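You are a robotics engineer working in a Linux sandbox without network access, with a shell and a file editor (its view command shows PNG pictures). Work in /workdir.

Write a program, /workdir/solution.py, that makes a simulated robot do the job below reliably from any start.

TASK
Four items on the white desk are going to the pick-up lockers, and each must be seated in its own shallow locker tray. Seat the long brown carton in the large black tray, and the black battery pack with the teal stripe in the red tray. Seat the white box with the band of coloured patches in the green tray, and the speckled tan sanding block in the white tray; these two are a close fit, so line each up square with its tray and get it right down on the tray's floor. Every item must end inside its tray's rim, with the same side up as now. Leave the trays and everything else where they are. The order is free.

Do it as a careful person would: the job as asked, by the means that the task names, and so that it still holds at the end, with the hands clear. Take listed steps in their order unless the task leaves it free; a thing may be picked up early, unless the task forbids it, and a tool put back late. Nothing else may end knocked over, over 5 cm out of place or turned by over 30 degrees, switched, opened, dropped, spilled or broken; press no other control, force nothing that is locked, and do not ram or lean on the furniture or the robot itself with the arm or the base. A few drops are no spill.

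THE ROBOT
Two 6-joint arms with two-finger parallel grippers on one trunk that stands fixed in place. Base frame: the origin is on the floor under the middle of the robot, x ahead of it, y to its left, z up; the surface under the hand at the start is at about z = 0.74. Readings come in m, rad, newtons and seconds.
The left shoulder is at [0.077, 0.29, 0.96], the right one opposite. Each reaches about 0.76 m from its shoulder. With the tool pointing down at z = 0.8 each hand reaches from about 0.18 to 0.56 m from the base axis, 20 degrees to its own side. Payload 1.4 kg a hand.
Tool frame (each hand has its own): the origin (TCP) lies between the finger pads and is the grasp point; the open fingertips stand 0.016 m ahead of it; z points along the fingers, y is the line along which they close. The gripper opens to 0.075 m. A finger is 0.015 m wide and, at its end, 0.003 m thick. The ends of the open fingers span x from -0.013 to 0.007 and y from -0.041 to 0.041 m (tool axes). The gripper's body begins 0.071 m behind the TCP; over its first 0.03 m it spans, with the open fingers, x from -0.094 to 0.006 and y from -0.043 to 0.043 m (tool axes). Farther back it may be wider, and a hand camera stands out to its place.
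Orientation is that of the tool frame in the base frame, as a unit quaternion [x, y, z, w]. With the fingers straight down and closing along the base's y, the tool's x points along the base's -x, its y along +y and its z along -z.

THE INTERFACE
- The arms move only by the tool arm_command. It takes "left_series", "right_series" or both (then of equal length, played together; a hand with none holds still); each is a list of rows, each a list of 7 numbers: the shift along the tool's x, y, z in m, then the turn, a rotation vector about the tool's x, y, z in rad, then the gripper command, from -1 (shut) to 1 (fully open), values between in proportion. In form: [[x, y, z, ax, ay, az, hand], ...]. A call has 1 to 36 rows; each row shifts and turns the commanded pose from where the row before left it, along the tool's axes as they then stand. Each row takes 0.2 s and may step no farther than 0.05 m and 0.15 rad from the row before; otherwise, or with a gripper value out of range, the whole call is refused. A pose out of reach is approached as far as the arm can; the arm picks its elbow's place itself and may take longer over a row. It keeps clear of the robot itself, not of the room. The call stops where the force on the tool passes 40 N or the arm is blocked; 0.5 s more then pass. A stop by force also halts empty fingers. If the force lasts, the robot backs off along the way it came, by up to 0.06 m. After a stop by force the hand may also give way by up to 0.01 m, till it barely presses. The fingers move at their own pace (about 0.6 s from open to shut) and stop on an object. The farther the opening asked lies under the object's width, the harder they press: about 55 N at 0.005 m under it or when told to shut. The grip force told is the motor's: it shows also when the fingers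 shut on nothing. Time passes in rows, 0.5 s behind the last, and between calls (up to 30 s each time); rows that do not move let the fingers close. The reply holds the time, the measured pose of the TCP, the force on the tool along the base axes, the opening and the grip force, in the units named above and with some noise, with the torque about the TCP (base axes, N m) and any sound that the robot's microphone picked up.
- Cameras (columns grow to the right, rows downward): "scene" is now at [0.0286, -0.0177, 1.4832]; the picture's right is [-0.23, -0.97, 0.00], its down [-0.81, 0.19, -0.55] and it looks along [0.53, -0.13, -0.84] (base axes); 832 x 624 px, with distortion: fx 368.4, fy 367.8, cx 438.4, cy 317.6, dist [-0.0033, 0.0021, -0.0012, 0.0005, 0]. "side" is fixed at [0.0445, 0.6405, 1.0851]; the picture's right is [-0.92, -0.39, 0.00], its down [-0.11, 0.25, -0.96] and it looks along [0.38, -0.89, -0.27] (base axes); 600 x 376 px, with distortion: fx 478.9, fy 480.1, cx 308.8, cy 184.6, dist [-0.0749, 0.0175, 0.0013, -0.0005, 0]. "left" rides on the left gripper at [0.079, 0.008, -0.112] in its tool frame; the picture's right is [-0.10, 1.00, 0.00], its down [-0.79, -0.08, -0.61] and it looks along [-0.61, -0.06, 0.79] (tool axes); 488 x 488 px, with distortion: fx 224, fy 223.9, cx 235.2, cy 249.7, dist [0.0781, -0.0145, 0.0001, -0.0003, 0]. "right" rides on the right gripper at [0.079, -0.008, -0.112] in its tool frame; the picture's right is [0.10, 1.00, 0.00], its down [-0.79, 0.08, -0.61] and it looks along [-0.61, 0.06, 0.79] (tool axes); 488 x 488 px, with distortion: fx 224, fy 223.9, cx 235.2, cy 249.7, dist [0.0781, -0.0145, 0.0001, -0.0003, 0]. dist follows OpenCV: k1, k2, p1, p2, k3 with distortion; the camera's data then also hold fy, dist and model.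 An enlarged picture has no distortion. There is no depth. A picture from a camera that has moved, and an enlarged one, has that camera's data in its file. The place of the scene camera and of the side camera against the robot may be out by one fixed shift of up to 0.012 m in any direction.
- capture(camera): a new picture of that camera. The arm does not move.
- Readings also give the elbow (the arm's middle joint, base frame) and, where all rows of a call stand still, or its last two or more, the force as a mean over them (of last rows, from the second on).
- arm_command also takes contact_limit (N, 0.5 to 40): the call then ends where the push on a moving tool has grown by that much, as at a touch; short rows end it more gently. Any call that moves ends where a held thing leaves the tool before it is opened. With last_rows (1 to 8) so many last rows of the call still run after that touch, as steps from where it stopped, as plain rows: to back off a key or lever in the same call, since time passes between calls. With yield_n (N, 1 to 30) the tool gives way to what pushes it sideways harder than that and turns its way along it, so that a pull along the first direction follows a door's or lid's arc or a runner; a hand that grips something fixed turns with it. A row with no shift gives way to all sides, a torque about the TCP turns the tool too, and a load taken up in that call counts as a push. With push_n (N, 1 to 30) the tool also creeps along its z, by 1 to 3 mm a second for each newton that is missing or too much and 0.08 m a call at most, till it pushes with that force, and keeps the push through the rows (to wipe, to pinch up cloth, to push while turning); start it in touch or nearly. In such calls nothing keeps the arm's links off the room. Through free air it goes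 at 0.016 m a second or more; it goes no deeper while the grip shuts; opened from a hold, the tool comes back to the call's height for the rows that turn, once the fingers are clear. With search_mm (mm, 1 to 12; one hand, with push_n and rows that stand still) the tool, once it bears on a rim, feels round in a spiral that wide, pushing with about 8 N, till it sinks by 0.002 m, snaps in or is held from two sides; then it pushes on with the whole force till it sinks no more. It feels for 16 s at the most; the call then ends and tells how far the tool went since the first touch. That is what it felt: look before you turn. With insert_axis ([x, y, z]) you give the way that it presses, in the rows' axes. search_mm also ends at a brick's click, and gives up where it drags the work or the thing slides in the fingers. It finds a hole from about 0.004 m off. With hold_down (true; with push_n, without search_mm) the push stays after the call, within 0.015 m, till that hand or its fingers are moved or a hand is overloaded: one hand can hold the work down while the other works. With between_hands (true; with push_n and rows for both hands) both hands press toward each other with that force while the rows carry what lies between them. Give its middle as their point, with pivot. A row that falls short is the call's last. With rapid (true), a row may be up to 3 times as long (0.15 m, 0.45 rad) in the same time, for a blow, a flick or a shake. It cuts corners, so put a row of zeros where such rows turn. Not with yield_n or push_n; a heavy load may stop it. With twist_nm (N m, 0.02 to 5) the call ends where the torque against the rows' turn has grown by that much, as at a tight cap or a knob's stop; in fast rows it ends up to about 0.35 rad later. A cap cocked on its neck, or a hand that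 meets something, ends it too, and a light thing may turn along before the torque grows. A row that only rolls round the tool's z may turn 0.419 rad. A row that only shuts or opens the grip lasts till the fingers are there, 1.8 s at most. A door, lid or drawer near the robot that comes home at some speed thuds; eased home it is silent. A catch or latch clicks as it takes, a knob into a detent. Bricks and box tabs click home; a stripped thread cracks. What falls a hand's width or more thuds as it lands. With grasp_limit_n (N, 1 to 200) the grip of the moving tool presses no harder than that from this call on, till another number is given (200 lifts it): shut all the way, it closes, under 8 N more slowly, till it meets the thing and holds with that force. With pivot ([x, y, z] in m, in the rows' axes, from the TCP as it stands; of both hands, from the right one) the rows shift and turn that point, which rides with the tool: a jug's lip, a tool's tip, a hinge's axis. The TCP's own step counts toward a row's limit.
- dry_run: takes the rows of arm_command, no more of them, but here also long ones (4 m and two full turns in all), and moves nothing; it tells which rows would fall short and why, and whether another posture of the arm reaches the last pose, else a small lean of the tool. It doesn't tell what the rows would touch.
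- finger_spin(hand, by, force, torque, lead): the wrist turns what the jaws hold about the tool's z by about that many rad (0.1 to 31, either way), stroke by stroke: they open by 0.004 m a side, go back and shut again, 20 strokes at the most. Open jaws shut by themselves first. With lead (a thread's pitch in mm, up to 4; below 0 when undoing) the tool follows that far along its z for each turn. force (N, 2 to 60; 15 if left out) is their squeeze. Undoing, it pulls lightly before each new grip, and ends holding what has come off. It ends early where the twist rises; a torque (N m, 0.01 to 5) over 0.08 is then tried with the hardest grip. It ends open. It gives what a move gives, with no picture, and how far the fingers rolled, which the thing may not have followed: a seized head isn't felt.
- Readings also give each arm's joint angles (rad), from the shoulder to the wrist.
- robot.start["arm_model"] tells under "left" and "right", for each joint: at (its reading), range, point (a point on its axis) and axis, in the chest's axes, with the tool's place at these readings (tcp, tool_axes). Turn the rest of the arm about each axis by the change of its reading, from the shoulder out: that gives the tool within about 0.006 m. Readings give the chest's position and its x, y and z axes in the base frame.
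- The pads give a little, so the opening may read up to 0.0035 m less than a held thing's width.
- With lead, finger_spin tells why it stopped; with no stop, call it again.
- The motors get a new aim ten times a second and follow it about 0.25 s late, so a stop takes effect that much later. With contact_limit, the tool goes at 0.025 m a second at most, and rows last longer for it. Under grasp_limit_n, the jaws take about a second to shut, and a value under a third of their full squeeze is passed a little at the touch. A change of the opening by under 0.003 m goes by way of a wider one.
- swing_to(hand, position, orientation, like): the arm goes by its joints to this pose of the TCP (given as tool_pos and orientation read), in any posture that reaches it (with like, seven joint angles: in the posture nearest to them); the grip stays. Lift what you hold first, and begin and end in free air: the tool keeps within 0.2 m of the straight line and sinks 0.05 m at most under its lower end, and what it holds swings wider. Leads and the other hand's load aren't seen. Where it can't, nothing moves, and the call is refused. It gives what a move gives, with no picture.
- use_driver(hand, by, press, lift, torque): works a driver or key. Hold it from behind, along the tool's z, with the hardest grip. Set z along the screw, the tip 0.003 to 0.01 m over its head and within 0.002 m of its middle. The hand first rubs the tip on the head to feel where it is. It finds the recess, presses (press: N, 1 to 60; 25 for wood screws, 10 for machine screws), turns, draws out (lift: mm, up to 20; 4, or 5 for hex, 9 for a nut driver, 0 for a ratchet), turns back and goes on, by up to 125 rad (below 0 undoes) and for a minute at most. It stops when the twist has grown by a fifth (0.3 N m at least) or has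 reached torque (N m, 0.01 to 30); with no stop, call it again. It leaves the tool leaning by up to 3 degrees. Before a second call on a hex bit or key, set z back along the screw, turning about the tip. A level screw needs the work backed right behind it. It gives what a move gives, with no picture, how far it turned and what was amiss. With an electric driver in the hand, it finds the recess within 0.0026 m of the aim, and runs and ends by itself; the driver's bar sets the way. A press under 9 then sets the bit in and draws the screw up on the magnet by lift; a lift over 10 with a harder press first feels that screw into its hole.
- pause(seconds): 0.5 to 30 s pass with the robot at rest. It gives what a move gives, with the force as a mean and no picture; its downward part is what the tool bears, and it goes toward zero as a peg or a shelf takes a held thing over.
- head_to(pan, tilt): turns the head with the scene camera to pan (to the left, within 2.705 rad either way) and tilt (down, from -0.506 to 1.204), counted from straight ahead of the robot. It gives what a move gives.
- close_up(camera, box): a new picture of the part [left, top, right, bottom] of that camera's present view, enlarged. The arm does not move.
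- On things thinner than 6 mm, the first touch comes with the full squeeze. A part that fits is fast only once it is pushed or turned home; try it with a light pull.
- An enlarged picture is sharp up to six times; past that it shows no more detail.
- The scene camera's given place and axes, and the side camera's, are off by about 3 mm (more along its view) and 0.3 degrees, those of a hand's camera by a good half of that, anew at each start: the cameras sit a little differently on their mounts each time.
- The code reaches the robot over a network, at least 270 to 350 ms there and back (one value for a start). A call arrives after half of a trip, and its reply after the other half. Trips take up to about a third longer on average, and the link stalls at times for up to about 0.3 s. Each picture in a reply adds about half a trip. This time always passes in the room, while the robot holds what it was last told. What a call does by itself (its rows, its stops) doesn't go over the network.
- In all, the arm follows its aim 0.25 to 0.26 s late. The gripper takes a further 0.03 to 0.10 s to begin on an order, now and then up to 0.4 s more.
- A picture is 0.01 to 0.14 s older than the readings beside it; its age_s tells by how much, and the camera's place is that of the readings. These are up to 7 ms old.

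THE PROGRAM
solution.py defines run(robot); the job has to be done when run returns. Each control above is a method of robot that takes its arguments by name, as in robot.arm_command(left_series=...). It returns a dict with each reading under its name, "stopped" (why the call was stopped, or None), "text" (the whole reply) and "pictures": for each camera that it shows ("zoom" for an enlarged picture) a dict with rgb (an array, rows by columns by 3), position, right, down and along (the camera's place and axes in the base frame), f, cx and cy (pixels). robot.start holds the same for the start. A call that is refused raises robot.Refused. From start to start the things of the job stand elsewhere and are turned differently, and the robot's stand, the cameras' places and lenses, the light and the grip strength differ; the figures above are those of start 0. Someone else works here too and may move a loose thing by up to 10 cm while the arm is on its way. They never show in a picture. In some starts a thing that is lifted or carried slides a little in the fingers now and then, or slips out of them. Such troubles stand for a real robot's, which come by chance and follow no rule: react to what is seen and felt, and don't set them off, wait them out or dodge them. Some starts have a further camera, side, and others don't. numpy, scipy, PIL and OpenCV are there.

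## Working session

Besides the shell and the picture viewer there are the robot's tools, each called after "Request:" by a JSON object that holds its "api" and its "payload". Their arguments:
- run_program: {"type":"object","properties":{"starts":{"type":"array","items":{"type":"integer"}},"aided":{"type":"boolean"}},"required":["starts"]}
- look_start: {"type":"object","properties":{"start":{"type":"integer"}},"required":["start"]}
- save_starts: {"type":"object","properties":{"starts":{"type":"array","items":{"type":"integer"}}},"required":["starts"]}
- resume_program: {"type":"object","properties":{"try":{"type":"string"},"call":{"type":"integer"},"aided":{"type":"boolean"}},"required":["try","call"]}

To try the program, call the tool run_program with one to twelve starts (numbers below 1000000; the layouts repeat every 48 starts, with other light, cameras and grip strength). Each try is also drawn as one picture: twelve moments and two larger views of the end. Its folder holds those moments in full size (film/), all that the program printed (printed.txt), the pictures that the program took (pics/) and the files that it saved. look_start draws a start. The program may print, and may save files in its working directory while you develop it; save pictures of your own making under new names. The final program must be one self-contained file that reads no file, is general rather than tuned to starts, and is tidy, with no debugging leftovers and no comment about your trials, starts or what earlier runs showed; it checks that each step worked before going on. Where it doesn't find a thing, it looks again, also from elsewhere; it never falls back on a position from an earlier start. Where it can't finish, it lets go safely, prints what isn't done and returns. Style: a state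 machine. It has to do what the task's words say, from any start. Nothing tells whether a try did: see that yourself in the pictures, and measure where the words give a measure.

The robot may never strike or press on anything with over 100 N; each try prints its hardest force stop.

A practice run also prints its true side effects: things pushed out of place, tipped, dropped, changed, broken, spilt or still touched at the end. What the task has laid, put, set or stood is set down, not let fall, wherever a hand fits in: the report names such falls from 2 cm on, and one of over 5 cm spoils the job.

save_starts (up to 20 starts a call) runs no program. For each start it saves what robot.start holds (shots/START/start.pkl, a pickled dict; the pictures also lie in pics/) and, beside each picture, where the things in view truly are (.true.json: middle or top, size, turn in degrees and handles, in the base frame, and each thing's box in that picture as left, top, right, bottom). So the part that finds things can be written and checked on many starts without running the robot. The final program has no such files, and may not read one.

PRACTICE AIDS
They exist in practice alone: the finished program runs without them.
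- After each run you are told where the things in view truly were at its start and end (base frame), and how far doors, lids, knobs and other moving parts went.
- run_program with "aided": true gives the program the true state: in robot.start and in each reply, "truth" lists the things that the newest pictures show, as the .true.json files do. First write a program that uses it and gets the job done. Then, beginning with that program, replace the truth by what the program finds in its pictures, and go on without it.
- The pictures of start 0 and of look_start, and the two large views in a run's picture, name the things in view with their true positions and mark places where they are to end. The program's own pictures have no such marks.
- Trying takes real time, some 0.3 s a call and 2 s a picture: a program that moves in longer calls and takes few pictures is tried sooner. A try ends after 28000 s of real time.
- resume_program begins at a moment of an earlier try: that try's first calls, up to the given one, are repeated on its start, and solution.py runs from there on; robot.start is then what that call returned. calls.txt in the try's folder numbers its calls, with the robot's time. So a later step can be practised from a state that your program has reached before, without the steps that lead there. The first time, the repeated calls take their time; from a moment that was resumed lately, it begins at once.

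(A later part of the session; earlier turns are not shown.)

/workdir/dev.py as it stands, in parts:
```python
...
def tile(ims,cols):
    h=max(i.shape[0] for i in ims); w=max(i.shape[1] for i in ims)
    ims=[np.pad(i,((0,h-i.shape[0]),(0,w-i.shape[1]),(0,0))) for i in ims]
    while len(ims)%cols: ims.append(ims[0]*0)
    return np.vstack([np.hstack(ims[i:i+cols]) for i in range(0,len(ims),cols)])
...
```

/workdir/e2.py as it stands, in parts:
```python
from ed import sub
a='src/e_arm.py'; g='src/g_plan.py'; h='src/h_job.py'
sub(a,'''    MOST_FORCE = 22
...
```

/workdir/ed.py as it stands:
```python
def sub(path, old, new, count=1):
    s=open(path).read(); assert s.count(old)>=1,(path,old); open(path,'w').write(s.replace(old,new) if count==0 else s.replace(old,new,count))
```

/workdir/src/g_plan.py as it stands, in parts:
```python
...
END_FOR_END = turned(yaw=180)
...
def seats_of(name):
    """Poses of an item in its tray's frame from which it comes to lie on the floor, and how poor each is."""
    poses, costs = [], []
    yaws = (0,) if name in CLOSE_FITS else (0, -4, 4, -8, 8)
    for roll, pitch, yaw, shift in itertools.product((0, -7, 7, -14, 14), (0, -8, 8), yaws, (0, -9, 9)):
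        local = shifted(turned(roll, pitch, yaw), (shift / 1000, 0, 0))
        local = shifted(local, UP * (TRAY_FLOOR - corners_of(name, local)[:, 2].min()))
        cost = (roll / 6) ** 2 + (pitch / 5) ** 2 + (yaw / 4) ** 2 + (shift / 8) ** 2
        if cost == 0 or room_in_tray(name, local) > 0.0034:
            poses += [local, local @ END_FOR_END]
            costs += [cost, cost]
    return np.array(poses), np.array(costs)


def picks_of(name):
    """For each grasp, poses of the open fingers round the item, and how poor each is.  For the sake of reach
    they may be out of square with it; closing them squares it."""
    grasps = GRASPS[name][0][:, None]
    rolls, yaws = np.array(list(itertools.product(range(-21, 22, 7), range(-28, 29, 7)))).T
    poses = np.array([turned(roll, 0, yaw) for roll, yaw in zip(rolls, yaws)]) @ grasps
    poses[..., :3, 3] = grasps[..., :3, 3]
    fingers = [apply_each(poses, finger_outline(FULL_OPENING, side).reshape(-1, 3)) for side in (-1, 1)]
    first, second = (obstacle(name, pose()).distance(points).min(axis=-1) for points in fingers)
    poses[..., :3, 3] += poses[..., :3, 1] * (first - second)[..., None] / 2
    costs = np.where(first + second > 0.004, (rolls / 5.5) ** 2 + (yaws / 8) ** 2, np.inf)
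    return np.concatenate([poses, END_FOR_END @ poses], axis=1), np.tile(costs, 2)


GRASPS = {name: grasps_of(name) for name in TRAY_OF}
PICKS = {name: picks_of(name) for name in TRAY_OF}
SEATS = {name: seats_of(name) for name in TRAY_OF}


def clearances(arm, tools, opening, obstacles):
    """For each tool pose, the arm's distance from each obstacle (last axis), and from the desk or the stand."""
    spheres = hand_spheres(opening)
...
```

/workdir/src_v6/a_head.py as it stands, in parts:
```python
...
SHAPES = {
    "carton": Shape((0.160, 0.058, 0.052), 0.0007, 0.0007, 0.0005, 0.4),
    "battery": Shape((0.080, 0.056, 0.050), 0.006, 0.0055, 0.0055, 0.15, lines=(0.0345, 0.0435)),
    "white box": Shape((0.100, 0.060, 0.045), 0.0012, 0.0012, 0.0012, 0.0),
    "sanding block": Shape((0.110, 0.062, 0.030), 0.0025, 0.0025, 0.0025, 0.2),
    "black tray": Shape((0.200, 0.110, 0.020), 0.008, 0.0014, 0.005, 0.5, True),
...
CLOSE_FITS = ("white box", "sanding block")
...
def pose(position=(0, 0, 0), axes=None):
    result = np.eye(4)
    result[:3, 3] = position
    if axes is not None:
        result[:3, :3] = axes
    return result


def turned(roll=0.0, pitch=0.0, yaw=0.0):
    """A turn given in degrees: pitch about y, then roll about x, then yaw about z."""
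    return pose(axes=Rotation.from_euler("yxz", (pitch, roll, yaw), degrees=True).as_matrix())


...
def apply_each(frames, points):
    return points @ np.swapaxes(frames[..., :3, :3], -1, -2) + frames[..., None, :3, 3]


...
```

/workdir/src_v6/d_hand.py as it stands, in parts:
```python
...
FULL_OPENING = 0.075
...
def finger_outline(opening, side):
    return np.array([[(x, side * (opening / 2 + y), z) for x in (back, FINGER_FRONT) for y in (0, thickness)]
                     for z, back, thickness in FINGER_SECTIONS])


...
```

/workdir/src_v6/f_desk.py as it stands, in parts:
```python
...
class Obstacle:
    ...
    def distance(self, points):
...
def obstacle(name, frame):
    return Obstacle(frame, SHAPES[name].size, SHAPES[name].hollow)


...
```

```bash
cd /workdir; python st.py 020; awk '/choose/{c++} c>=4' runs/020_start79/out.txt | grep -vE "^        mv" | cut -c1-230 | head -120
```

```text
020_start57 box:l25/s0/r45/c4 block:l20/s0/r46/c3 arton:r20/s0/r146/c2 ttery:r60/s0/r17/c27> look#54 {'red tray'} bary:0.72(MOVED 17) ttery:r45/s0/r59/c9 look#68 {'red tray'} END calls 365 t 524.4 cpu 32.4 qmin 0.32
020_start71 box:l20/s0/r81/c3 block:l15/s0/r74/c2 arton:l45/s0/r118/c15 ttery:r50/s0/r14/c9 END calls 278 t 432.6 cpu 25.8 qmin 0.47
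020_start78 box:l15/s0/r73/c2 block:l10/s0/r106/c2 arton:r20/s0/r236/c4 look#31 {'black tray'} ttery:r50/s0/r22/c8 END calls 292 t 441.9 cpu 28.0 qmin 0.37
020_start79 box:l25/s0/r58/c2 block:l20/s0/r63/c2 arton:r30/s0/r102/c7 ttery:l0/s21/r10/c39> look#56 {'green tray'} WITHDRAW@285 ttery:l55/s0/r76/c9 !STOPPED 381 stopped in row 5 (left hand): the force on the t RECOVER@381 BACK_OFF@382 END calls 433 t 624.3 cpu 35.0 qmin 0.00
[215 t=316] choose 
   plan battery left lean 0 along 0 z 41 skew 21 spare 13 cost 37.3 relay [542. 110.]
[215 t=316] approach battery
   look#42 q=0.62 err [ 1.9 -2.2 -7.1]mm [ 1.4  2.6 -2.8]d bary:0.49/82
      lag [-3.3 -0.3 -2.6] F [-9.0, 0.5, -1.0] w 0.0749
   plan battery left lean 0 along 0 z 41 skew 21 spare 10 cost 38.8 relay [542. 110.]
[221 t=331] descend battery
   look#43 q=0.61 err [ 1.1 -3.5 -7.8]mm [ 1.4  2.4 -2.6]d bary:0.66/71
      lag [-1.7  1.2 -8.1] F [-7.3, -0.3, 0.1] w 0.0749
   look#44 q=0.50 err [ 2.2 -4.1 -7.8]mm [ 1.4  1.9 -2.7]d bary:0.54/78
      lag [ -3.    1.1 -10.6] F [0.1, 0.1, 1.6] w 0.0749
[230 t=343] grasp battery
   width 0.0595 40.3
[232 t=346] lift battery
   look#45 q=0.00 err [ 2.2 -4.1 -7.8]mm [ 1.4  1.9 -2.7]d 
      lag [12.7 -2.2 29.3] F [9.3, -0.8, -4.3] w 0.0576 hold [ 0.8  0.8 40.6] d [0.4 0.8 1.7]mm [-3.8  0.8  0.3]d
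[237 t=352] route battery
   look#46 q=0.00 err [ 2.2 -4.1 -7.8]mm [ 1.4  1.9 -2.7]d 
      lag [13.5 -4.9 28.6] F [9.6, 0.3, -4.9] w 0.0576 hold [ 0.7  1.  41.2] d [-0.   0.2  0.6]mm [-0.9  0.1 -0.2]d
   look#47 q=0.00 err [ 2.2 -4.1 -7.8]mm [ 1.4  1.9 -2.7]d 
      lag [14.4 -4.5 27.5] F [7.2, -0.1, -4.0] w 0.0576 hold [ 0.6  1.8 41.9] d [-0.2  0.8  0.7]mm [-1.4  0.2 -0.1]d
   look#48 q=0.43 err [ 5.  -3.2 -8.6]mm [ 1.6  1.7 -2.1]d 
      lag [13.5 -4.2 25.8] F [7.6, -0.5, -3.3] w 0.0576 hold [ 0.6  1.7 41.8] d [ 0.  -0.1 -0.1]mm [-0.2 -0.  -0.2]d
   look#49 q=0.54 err [ 5.7  0.3 -7.1]mm [ 2.   2.2 -2.4]d whay:0.64/24
      lag [10.7 -6.1 16.7] F [-3.8, 0.7, -3.3] w 0.0576 hold [ 0.6  1.6 41.9] d [ 0.  -0.1  0.1]mm [ 0.3 -0.1  0. ]d
   look#50 q=0.61 err [ 5.1  1.5 -6.8]mm [ 2.4  1.7 -2.4]d whox:0.70/27 gray:0.48/39 whay:0.84/21
      lag [ 9.3 -7.6 12.6] F [-4.4, 1.7, -3.4] w 0.0576 hold [ 0.5  1.5 42.1] d [-0.1 -0.   0.2]mm [ 0.3 -0.2 -0.1]d
[257 t=381] align battery
   look#51 q=0.62 err [ 5.3  2.  -6.3]mm [ 2.   1.5 -2.6]d whox:0.72/40 gray:0.53/53 whay:0.74/20
      lag [ 6.8 -6.9  8.8] F [-5.0, 1.8, -2.6] w 0.0576 hold [ 0.5  1.5 42. ] d [ 0.  -0.  -0.1]mm [ 0.  -0.1  0.1]d
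   look#52 q=0.59 err [ 4.6  1.3 -5.7]mm [ 1.8  1.2 -2.5]d whox:0.67/38 gray:0.53/49 whay:0.70/13
      lag [10.7 -5.1 19.3] F [-1.3, 0.6, -4.6] w 0.0574 hold [ 0.5  1.6 42.1] d [0.  0.1 0.1]mm [-0.2  0.1 -0.1]d
[266 t=390] lower battery
   look#53 q=0.58 err [ 4.9  0.9 -5.1]mm [ 1.6  1.1 -2.5]d whox:0.71/34 gray:0.50/46 whay:0.79/10
      lag [ 5.1 -2.9  3.6] F [-1.8, 0.1, -0.7] w 0.0574 hold [ 0.5  1.6 42.1] d [-0. -0. -0.]mm [ 0.  -0.1 -0. ]d
[270 t=395] release battery
[275 t=403] inspect battery
   look#54 q=0.65 err [ 3.4  1.2 -5.1]mm [ 1.7  1.  -2.6]d bary:0.68/66 sack:0.67/23 whox:0.70/51 gray:0.56/62 reay:0.63/25 whay:0.78/39
      lag [ 3.8 -2.1  8.7] F [1.4, 0.3, -2.1] w 0.0749
[278 t=406] survey 
   search#55 caon:0.68 bary:0.75 sack:0.65 whox:0.78 gray:0.65 reay:0.67 blay:0.46 whay:0.71
   seated ['carton', 'sanding block', 'white box'] unseen [] hard set()
[281 t=414] choose 
   plan battery left lean 55 along -23 z 34 skew 0 spare 77 cost 9.4 
[281 t=414] approach battery
   look#56 q=0.54 err [ 4.6 -2.8 -4.3]mm [ 2.1 -0.3  0. ]d caon:0.73/54 bary:0.76/64 whox:0.45/31 gray:0.22/40 reay:0.66/110 blay:0.62/76 MISSING {'green tray'}
      lag [-1.6 -1.4 -4. ] F [-2.6, 0.6, -0.1] w 0.0749
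[285 t=424] withdraw battery
[291 t=432] survey 
   search#57 caon:0.66 bary:0.75 sack:0.65 whox:0.77 gray:0.65 reay:0.67 blay:0.46 whay:0.71
   seated ['carton', 'sanding block', 'white box'] unseen [] hard {'green tray'}
[294 t=439] choose 
   plan battery left lean 55 along -30 z 34 skew 0 spare 61 cost 9.9 
[294 t=439] approach battery
   look#58 q=0.70 err [10.7 -5.1 -3.3]mm [ 1.9 -0.2 -1.3]d caon:0.71/54 bary:0.77/68 whox:0.84/36 gray:0.66/46 reay:0.72/109 blay:0.59/75
      lag [ 1.  -3.1 -3. ] F [-6.3, -1.5, 0.7] w 0.0749
   plan battery left lean 55 along -23 z 34 skew 0 spare 76 cost 8.7 
[299 t=452] descend battery
   look#59 q=0.69 err [10.8 -3.  -4. ]mm [ 1.9 -0.3 -1. ]d caon:0.75/25 bary:0.68/69 whox:0.85/34 gray:0.61/46 reay:0.75/78 blay:0.59/27
      lag [-2.1 -1.8 -8.1] F [0.5, 0.8, 1.1] w 0.0749
   look#60 q=0.68 err [11.4 -3.3 -4.4]mm [ 2.2 -0.5 -0.9]d bary:0.70/41 gray:0.59/39 reay:0.80/44
      lag [-2.7 -0.6 -8.5] F [0.5, 0.6, 2.6] w 0.0749
[307 t=463] grasp battery
   width 0.0557 43.1
[309 t=466] lift battery
   look#61 q=0.68 err [ 9.3 -5.7 -7.5]mm [ 1.7 -0.  -0.8]d whox:0.86/17 gray:0.61/43 reay:0.74/69
      lag [ 9.  -6.5 24.7] F [3.3, 0.5, -4.7] w 0.0557 hold [-22.5   1.1  33.5] d [-0.6  1.1  0.1]mm [ 0.1 -0.9  0.1]d
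[315 t=473] route battery
   look#62 q=0.73 err [10.4 -3.6 -7.2]mm [ 1.7 -0.2 -0.5]d whox:0.84/25 gray:0.65/34 reay:0.77/80
      lag [ 7.2 -7.7 13. ] F [-5.1, -0.7, -2.2] w 0.0557 hold [-23.2   1.2  33.5] d [-0.7  0.  -0. ]mm [ 0.3 -0.2 -0.3]d
   look#63 q=0.69 err [11.1 -3.5 -7.8]mm [ 2.1 -0.3 -0.6]d whox:0.82/14 gray:0.60/23 reay:0.74/82 blay:0.67/8
      lag [ 5.9 -7.7  8.5] F [-2.5, 0.3, -1.6] w 0.0557 hold [-23.2   1.2  33.4] d [ 0.1  0.  -0. ]mm [-0.1  0.  -0.2]d
   look#64 q=0.68 err [11.4 -3.1 -8.7]mm [ 2.2 -0.1 -0.5]d gray:0.55/12 reay:0.77/60 blay:0.63/20
      lag [ 7.5 -7.6 11.9] F [-4.3, 0.4, -1.8] w 0.0557 hold [-23.1   1.2  33.4] d [ 0.1 -0.  -0. ]mm [ 0.   0.  -0.1]d
   look#65 q=0.66 err [11.9 -3.7 -9.5]mm [ 2.3 -0.2 -0.6]d caon:0.71/10 reay:0.74/53 blay:0.61/28
      lag [ 7.4 -7.2 11.5] F [-2.6, 1.4, -1.1] w 0.0557 hold [-23.1   1.1  33.5] d [ 0. -0.  0.]mm [ 0.  -0.  -0.2]d
   look#66 q=0.62 err [ 13.4  -5.3 -12.5]mm [ 2.1 -0.2 -0.8]d caon:0.74/17 reay:0.76/39 blay:0.54/59
      lag [ 7.4 -8.5 15.8] F [-1.4, 0.5, -1.2] w 0.0557 hold [-23.    1.2  33.5] d [0.1 0.  0. ]mm [ 0.2  0.  -0.1]d
   look#67 q=0.68 err [ 14.1  -3.7 -13. ]mm [ 2.5 -0.  -0.5]d caon:0.82/13 reay:0.77/42 blay:0.62/46
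      lag [ 11.  -10.3  18.3] F [-6.3, 2.5, -1.5] w 0.0557 hold [-22.6   1.   33.6] d [ 0.4 -0.1  0.1]mm [ 0.1 -0.2 -0.4]d
   look#68 q=0.61 err [ 14.1  -2.9 -13.1]mm [ 2.8  0.2 -0.3]d caon:0.81/15 reay:0.64/51 blay:0.58/47
      lag [ 13.  -10.8  22.8] F [-5.7, 2.4, -1.6] w 0.0557 hold [-22.4   0.9  33.7] d [ 0.1 -0.1  0. ]mm [-0.2 -0.2 -0.2]d
   look#69 q=0.59 err [ 12.7  -0.7 -12.6]mm [ 3.2 -0.  -0.1]d caon:0.81/18 reay:0.61/65 blay:0.53/50
      lag [ 12.3 -10.3  22.9] F [-7.0, 2.6, -1.9] w 0.0557 hold [-22.6   0.9  33.7] d [-0.1 -0.   0.1]mm [ 0.  -0.2 -0.1]d | in tray [-37.3  -4.3  32. ] yaw -4.2 h [27.5 31.6 24.4 28.4] true-mine [-2.6 -0.4  1.1]
   look#70 q=0.57 err [ 12.2   0.2 -12.6]mm [3.4 0.1 0.1]d caon:0.79/15 reay:0.62/61 blay:0.49/45
      lag [ 11.4 -10.   23.3] F [-7.5, 3.3, -1.0] w 0.0557 hold [-22.6   0.9  33.8] d [-0. -0.  0.]mm [-0.  -0.2 -0. ]d | in tray [-17.7  -1.9  31.9] yaw -1.3 h [26.3 31.6 24.1 29.4] true-mine [-1.5 -0.3  1.2]
[348 t=513] align battery
   look#71 q=0.57 err [ 12.2   1.  -12.5]mm [3.7 0.3 0.2]d caon:0.78/12 reay:0.64/67 blay:0.47/42
      lag [10.7 -9.2 25.1] F [-9.6, 4.1, -2.1] w 0.0557 hold [-22.7   1.   33.8] d [-0.2  0.1  0. ]mm [-0.2 -0.2  0.5]d | in tray [ 0.3 -0.3 31.7] yaw 0.9 h [25.9 32.  23.3 29.4] true-mine [-1.4 -0.6  0.5]
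   look#72 q=0.57 err [ 10.6  -1.7 -13.8]mm [ 3.5  0.2 -0.2]d caon:0.72/12 reay:0.61/73 blay:0.50/37
      lag [12.6 -7.2 34.9] F [-3.7, 0.7, -2.9] w 0.0557 hold [-23.2   1.2  33.6] d [-0.4  0.2 -0.1]mm [-0.1  0.2  0.5]d | in tray [ 3.5 -4.7 26.4] yaw -1.2 h [22.  21.8 23.  22.9] true-mine [-1.9 -0.2  0.6]
   look#73 q=0.55 err [ 10.3  -1.7 -14.2]mm [ 3.5  0.2 -0.2]d caon:0.74/11 reay:0.59/62 blay:0.51/37
      lag [16.9 -6.8 46.7] F [0.4, -1.1, -3.8] w 0.0557 hold [-22.9   1.1  33.6] d [ 0.3 -0.1  0. ]mm [0.1 0.1 0.2]d | in tray [-1.3 -0.5 25. ] yaw 0.1 h [21.1 21.  21.  20.9] true-mine [-1.6  0.   1. ]
   look#74 q=0.56 err [ 11.8   0.8 -14.1]mm [3.7 0.3 0.2]d caon:0.76/12 reay:0.63/65 blay:0.44/37
      lag [ 13.4 -11.   47.4] F [8.9, -2.8, -5.4] w 0.0557 hold [-22.6   1.   33.7] d [ 0.3 -0.1  0.1]mm [ 0.  -0.1 -0.1]d | in tray [-2.6  3.8 30.4] yaw 0.4 h [23.4 30.2 22.5 29.3] true-mine [-1.3 -0.5  0.8]
[380 t=552] lower battery
   STOPPED 381 stopped in row 5 (left hand): the force on the tool changed by as much as was asked; the commanded pose now lies on the row's line, as far along as the tool got t: 555.1
left_tool_pos: [0.6682, -0.0189, 0.7896]
left_orientation: [0.381, 0.782, -0.236, 0.433]
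left_wrist_force: [10.4, -4.6, -1.0]
left_ft_torque: [0.23, 0.11, 0.03]
left_grip_width: 0.0557
left_grip_force: 42.6
left_joint angles: [0.387, 1.358, 0.0, 0.693, 0.136, 1.094, -0.271]
left_elbow: [0.3
[381 t=555] recover battery
[382 t=556] back_off battery
   look#75 q=0.56 err [ 10.9  -0.5 -14.2]mm [3.7 0.3 0. ]d caon:0.76/12 reay:0.63/73 blay:0.46/43
      lag [14.2 -8.8 43.7] F [2.0, -0.5, -4.9] w 0.0557 hold [-22.8   1.1  33.7] d [-0.2  0.  -0. ]mm [ 0.1 -0.1 -0.1]d | in tray [-2.9 -2.  33.4] yaw 0.8 h [30.7 30.1 28.7 28. ] true-mine [-1.8 -0.2  0.6]
[387 t=562] route battery
[389 t=566] align battery
   look#76 q=0.57 err [ 10.3  -1.7 -14.6]mm [ 3.6  0.3 -0. ]d caon:0.76/12 reay:0.62/72 blay:0.47/39
      lag [15.9 -7.2 46.7] F [8.6, -4.3, -4.3] w 0.0557 hold [-22.8   1.1  33.7] d [ 0.  0. -0.]mm [-0.1 -0.  -0. ]d | in tray [-0.2 -2.5 31.2] yaw 0.1 h [27.7 27.3 27.1 26.7] true-mine [-1.8 -0.1  0.8]
   look#77 q=0.57 err [ 12.3   0.8 -14.2]mm [3.7 0.4 0.5]d caon:0.77/12 reay:0.62/68 blay:0.48/36
      lag [ 13.5 -10.3  44.7] F [8.9, -3.5, -4.7] w 0.0557 hold [-22.7   1.1  33.7] d [ 0. -0.  0.]mm [-0.1 -0.1  0.1]d | in tray [-1.   4.5 30.7] yaw 0.5 h [23.3 30.4 23.  30.1] true-mine [-2.1 -0.3  0.5]
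   look#78 q=0.58 err [ 11.2  -1.9 -12.8]mm [3.6 0.3 0.1]d caon:0.74/13 reay:0.63/73 blay:0.52/38
      lag [11.4 -5.8 22.4] F [-9.6, 2.9, -1.0] w 0.0557 hold [-22.8   1.1  33.8] d [-0.1  0.   0. ]mm [ 0.1 -0.1  0. ]d | in tray [ 3.2 -3.1 29.3] yaw -0.5 h [25.1 25.1 25.5 25.4] true-mine [-1.9 -0.3  0.7]
   look#79 q=0.55 err [ 11.1  -1.5 -14.6]mm [3.5 0.1 0. ]d caon:0.71/12 reay:0.59/62 blay:0.51/37
      lag [16.1 -6.2 42.6] F [9.0, -4.0, -4.9] w 0.0557 hold [-23.7   1.1  33.6] d [-0.9  0.  -0.2]mm [0.  0.2 0.1]d | in tray [-1.5 -1.4 18.1] yaw -0.3 h [14.2 13.9 14.2 13.9] true-mine [-3.3 -0.1  0.9]
[414 t=596] lower battery
```

```bash
cd /workdir && export OMP_NUM_THREADS=1 OPENBLAS_NUM_THREADS=1 && cat > e3.py <<'E'
from ed import sub
g='src/g_plan.py'
s=open(g).read(); a=s.index('def picks_of'); b=s.index('GRASPS = {')
s=s[:a]+'''def picks_of(name):
    """For each grasp, poses of the open fingers round the item, and how poor each is.  For the sake of reach
    they may be out of square with it, as long as both will meet its sides; closing them squares it."""
    length, width, height = SHAPES[name].size
    grasps = GRASPS[name][0][:, None]
    rolls, yaws = np.array(list(itertools.product(range(-28, 29, 7), range(-35, 36, 7)))).T
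    poses = np.array([turned(roll, 0, yaw) for roll, yaw in zip(rolls, yaws)]) @ grasps
    poses[..., :3, 3] = grasps[..., :3, 3]
    rooms, overlaps = [], []
    for side in (-1, 1):
        finger = apply_each(poses, finger_outline(FULL_OPENING, side).reshape(-1, 3))
        pad = apply_each(poses, finger_outline(width, side)[:3].reshape(-1, 3))
        rooms.append(obstacle(name, pose()).distance(finger).min(axis=-1))
        overlaps.append(np.minimum(length / 2 - np.abs(pad[..., 0]), height - pad[..., 2]).max(axis=-1))
    poses[..., :3, 3] += poses[..., :3, 1] * (rooms[0] - rooms[1])[..., None] / 2
    usable = (sum(rooms) > 0.004) & (np.minimum(*overlaps) > 0.005)
    costs = np.where(usable, (rolls / 5.5) ** 2 + (yaws / 8) ** 2 + 20 * (np.hypot(rolls, yaws) > 27), np.inf)
    return np.concatenate([poses, END_FOR_END @ poses], axis=1), np.tile(costs, 2)


'''+s[b:]
open(g,'w').write(s)
E
python e3.py; python -c "
import time;t=time.time()
from dev import *
print(time.time()-t,{n:np.isfinite(PICKS[n][1]).mean() for n in PICKS})"; (timeout 500 python mc.py 1 2 > mc1.txt &); timeout 500 python mc.py 2 2 > mc2.txt; sleep 15; cat mc1.txt mc2.txt
```

```text
0.9553425312042236 {'carton': np.float64(0.2720670759886446), 'white box': np.float64(0.3071235228097973), 'sanding block': np.float64(0.23734072753680596), 'battery': np.float64(0.46121344160559846)}
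2   [702.  23.] | 688  -73 | 708   55  [681. -83.] | 720    7 | 645  -47  r60/-30/s25/r12 c28
5   [731. -86.] | 765   -4 | 692  -54  [ 582. -129.] | 669  -52 | 537   67  r50/-30/s25/r9 c30
5   [733. -99.] | 773  -42 | 690   88  [ 605. -121.] | 682   25 | 561  -34  r60/23/s45/r9 c85
10   [685.  54.] | 660   76 | 709   22  [ 616. -238.] | 769  -64 | 544   63  r55/-30/s7/r10 c29 > r10/8/s0/r64 c10
11   [717.  21.] | 702  -85 | 720   43  [ 603. -137.] | 691  -15 | 554  -73  r60/-30/s22/r7 c33
12   [640. 131.] | 590  -47 | 715   77  [661. -91.] | 708  -55 | 624   70  l45/0/s7/r35 c35 > r45/8/s0/r98 c22
31   [679. 215.] | 609   37 | 798  -13  [692. -42.] | 709  -65 | 671   62  NONE picks [152, 0] seats [0, 0]
failed 1 of 64 1.5s each [13. 19. 26.]
1   [687.  30.] | 671  -79 | 699   47  [569. -63.] | 618  -20 | 550  -84  r60/-23/s16/r10 c29
2   [682.  38.] | 663  -71 | 698   55  [ 659. -105.] | 715   54 | 617   -1  r50/-30/s25/r9 c30
5   [ 724. -107.] | 770  -59 | 678   71  [ 616. -131.] | 697   28 | 568  -30  r60/-30/s25/r3 c43
5   [737. -98.] | 776  -37 | 693  -87  [ 623. -128.] | 700   46 | 576  -11  NONE picks [0, 0] seats [60, 187]
7   [683. -97.] | 730  -45 | 642   82  [565. -98.] | 635   73 | 532   10  r60/23/s25/r5 c33
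11   [693.  38.] | 673   67 | 708   14  [ 637. -138.] | 717  -39 | 586   85  l60/-30/s22/r9 c30
12   [648. 146.] | 594  -47 | 731   79  [650. -88.] | 698  -52 | 614   72  l50/15/s7/r36 c32 > l55/-30/s0/r124 c18
16   [702.  19.] | 689  -77 | 706   51  [689. -98.] | 736   22 | 648  -31  r55/-30/s25/r10 c28
17   [663.  75.] | 631  -76 | 701   49  [ 605. -201.] | 735  -84 | 539   40  r55/-30/s20/r11 c31 > r30/0/s0/r64 c4
20   [668.   6.] | 665  -73 | 670   52  [ 656. -151.] | 740  -53 | 600   73  r50/-15/s20/r16 c30
24   [666. -53.] | 692  -51 | 643   74  [ 621. -190.] | 739  -72 | 557   53  l60/-30/s16/r13 c29 > r30/0/s0/r68 c5
25   [684. 132.] | 633  -82 | 751   46  [638. -60.] | 672  -62 | 614   60  l55/30/s25/r8 c46 > r40/-8/s0/r150 c11
failed 1 of 64 1.6s each [15. 22. 30.]
```

```bash
cd /workdir && export OMP_NUM_THREADS=1 OPENBLAS_NUM_THREADS=1 && cat > e4.py <<'E'
from ed import sub
g='src/g_plan.py'
sub(g," + 20 * (np.hypot(rolls, yaws) > 27)","")
sub(g,'''    yaws = (0,) if name in CLOSE_FITS else (0, -4, 4, -8, 8)
    for roll, pitch, yaw, shift in itertools.product((0, -7, 7, -14, 14), (0, -8, 8), yaws, (0, -9, 9)):
''','''    rolls, yaws = (range(-14, 15, 7), [0]) if name in CLOSE_FITS else (range(-21, 22, 7), range(-8, 9, 4))
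    for roll, pitch, yaw, shift in itertools.product(rolls, (-8, 0, 8), yaws, (-9, 0, 9)):
''')
E
python e4.py; (timeout 560 python mc.py 3 3 > mc1.txt &); timeout 560 python mc.py 1 3 > mc2.txt; sleep 15; cat mc1.txt mc2.txt; awk 'length>120 {print FILENAME": "FNR": "length}' src/[a-y]_*.py
```

```text
5   [768. -71.] | 789  -65 | 731   67  [ 578. -136.] | 670   28 | 530  -33  NONE picks [0, 0] seats [132, 273]
5   [727. -88.] | 763  -62 | 687   68  [ 627. -134.] | 707  -38 | 577   85  r55/-30/s30/r12 c53
7   [ 694. -134.] | 760  -43 | 642   85  [ 556. -118.] | 642  -52 | 516   65  r30/0/s29/r8 c40
9   [676.  68.] | 646  -70 | 708   55  [ 670. -122.] | 733   38 | 622  -15  l55/-30/s22/r11 c30 > r45/-8/s0/r99 c4
10   [700.  29.] | 684  -81 | 710   46  [ 638. -241.] | 786  -54 | 565   74  r60/-30/s22/r13 c41 > r10/-8/s0/r38 c12
16   [700.  27.] | 684   35 | 708  -18  [686. -90.] | 729  -80 | 648   47  r55/-30/s7/r16 c30 > r45/0/s0/r72 c13
16   [685.  46.] | 663  -15 | 705  -69  [677. -99.] | 726  -51 | 636   75  l55/-30/s0/r55 c28
16   [703.  22.] | 689   40 | 709  -13  [ 677. -116.] | 736   88 | 631   35  r55/-30/s0/r15 c29 > r30/0/s0/r52 c13
17   [682.  92.] | 644   87 | 727   33  [ 614. -181.] | 728  -49 | 552   75  r60/-30/s16/r7 c34 > r35/8/s0/r59 c7
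26   [646. 195.] | 580  -83 | 761   44  [614. -33.] | 638  -72 | 604   49  l-15/8/s16/r11 c32
31   [677. 210.] | 608   27 | 794  -23  [693. -28.] | 703  -76 | 677   50  l45/-8/s0/r44 c35 > r40/-23/s0/r56 c23
failed 1 of 96 1.9s each [15. 20. 28.]
2   [688.  40.] | 668   -2 | 704  -56  [690. -84.] | 729  -62 | 653   65  l50/-15/s0/r27 c35 > r40/0/s0/r74 c23
5   [747. -91.] | 781   -3 | 705  -52  [ 584. -111.] | 659   86 | 545   25  r60/-30/s20/r11 c40 > r30/-8/s0/r191 c3
5   [729. -87.] | 763  -11 | 689  -62  [ 612. -132.] | 694  -73 | 564   49  r55/-30/s25/r12 c37 > r30/-8/s0/r165 c5
5   [728. -83.] | 761  -67 | 690   63  [ 610. -114.] | 681  -11 | 568  -69  r60/-23/s25/r8 c37
16   [693.  37.] | 674  -70 | 707   56  [676. -94.] | 722   32 | 636  -22  l60/-30/s25/r10 c32
16   [702.  24.] | 688   76 | 709   23  [ 676. -113.] | 733  -28 | 630  -82  r55/-30/s10/r15 c30
17   [677.  86.] | 640  -74 | 719   52  [ 590. -184.] | 712  -35 | 528   87  l55/30/s25/r15 c39 > r10/0/s0/r86 c5
19   [696. -32.] | 707  -51 | 678   76  [ 607. -197.] | 733   73 | 542   17  l60/-30/s20/r9 c35 > r30/-8/s0/r69 c3
27   [638. 136.] | 588  -83 | 717   42  [ 611. -117.] | 684   78 | 568   19  l40/23/s16/r11 c30 > r25/-8/s0/r79 c6
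27   [625. 160.] | 568  -79 | 722   45  [ 616. -112.] | 684  -75 | 574   47  l0/0/s14/r17 c28 > r25/0/s0/r39 c9
31   [669. 201.] | 602   71 | 782   19  [682. -45.] | 701   88 | 661   34  l55/-8/s10/r14 c34 > r30/-23/s0/r107 c16
failed 0 of 96 1.8s each [12. 21. 29.]
src/c_survey.py: 70: 122
src/c_survey.py: 87: 123
src/e_arm.py: 149: 121
src/f_desk.py: 48: 124
src/f_desk.py: 188: 123
src/g_plan.py: 111: 124
src/g_plan.py: 225: 128
src/g_plan.py: 230: 125
src/h_job.py: 273: 123
```

```bash
cd /workdir; ls; cat build.sh; wc -l src/*.py; awk 'length>120{print FILENAME": "FNR": "length}' src/*.py
```

```text
build.sh
c1.py
cn.py
cn2.py
corner_cases.pkl
cr.py
d1.py
d2.py
d3.py
d4.py
d5.py
dev.py
e1.py
e2.py
e3.py
e4.py
ed.py
exp1.py
exp2.py
explib.py
f1.py
f2.py
f3.py
f4.py
f5.py
fr.py
g1.py
hand_fits.pkl
ih.py
ih2.py
ih3.py
kin.py
lay.py
layouts.pkl
mc.py
mc1.txt
mc2.txt
ms.py
p1.py
p2.py
p3.py
p4.py
p5.py
pics
q1.py
q2.py
q3.py
q4.py
r1.py
rl.py
rs.py
rs2.py
runs
s2.py
shots
solution.py
src
src_v1
src_v2
src_v3
src_v4
src_v5
src_v6
st.py
start0
sv.py
t1.py
t2.py
t3.py
t4.py
t5.py
tab.py
util.py
v
#!/bin/bash
cd /workdir
if [ "$1" = final ]; then cat src/[a-y]_*.py > solution.py; else cat src/[a-z]_*.py > solution.py; fi
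python -c "import ast;ast.parse(open('solution.py').read())" && wc -l solution.py
  147 src/a_head.py
  387 src/b_vision.py
  101 src/c_survey.py
   39 src/d_hand.py
  228 src/e_arm.py
  189 src/f_desk.py
  251 src/g_plan.py
  439 src/h_job.py
  100 src/z_dev.py
 1881 total
src/c_survey.py: 70: 122
src/c_survey.py: 87: 123
src/e_arm.py: 149: 121
src/f_desk.py: 48: 124
src/f_desk.py: 188: 123
src/g_plan.py: 111: 124
src/g_plan.py: 225: 128
src/g_plan.py: 230: 125
src/h_job.py: 273: 123
src/z_dev.py: 6: 229
src/z_dev.py: 14: 177
src/z_dev.py: 23: 124
src/z_dev.py: 30: 142
src/z_dev.py: 34: 300
src/z_dev.py: 39: 195
src/z_dev.py: 46: 135
src/z_dev.py: 48: 278
src/z_dev.py: 49: 169
src/z_dev.py: 57: 131
src/z_dev.py: 60: 130
src/z_dev.py: 67: 197
src/z_dev.py: 68: 243
src/z_dev.py: 72: 176
src/z_dev.py: 73: 198
src/z_dev.py: 74: 158
src/z_dev.py: 80: 140
src/z_dev.py: 81: 163
src/z_dev.py: 82: 163
src/z_dev.py: 92: 174
src/z_dev.py: 98: 157
```

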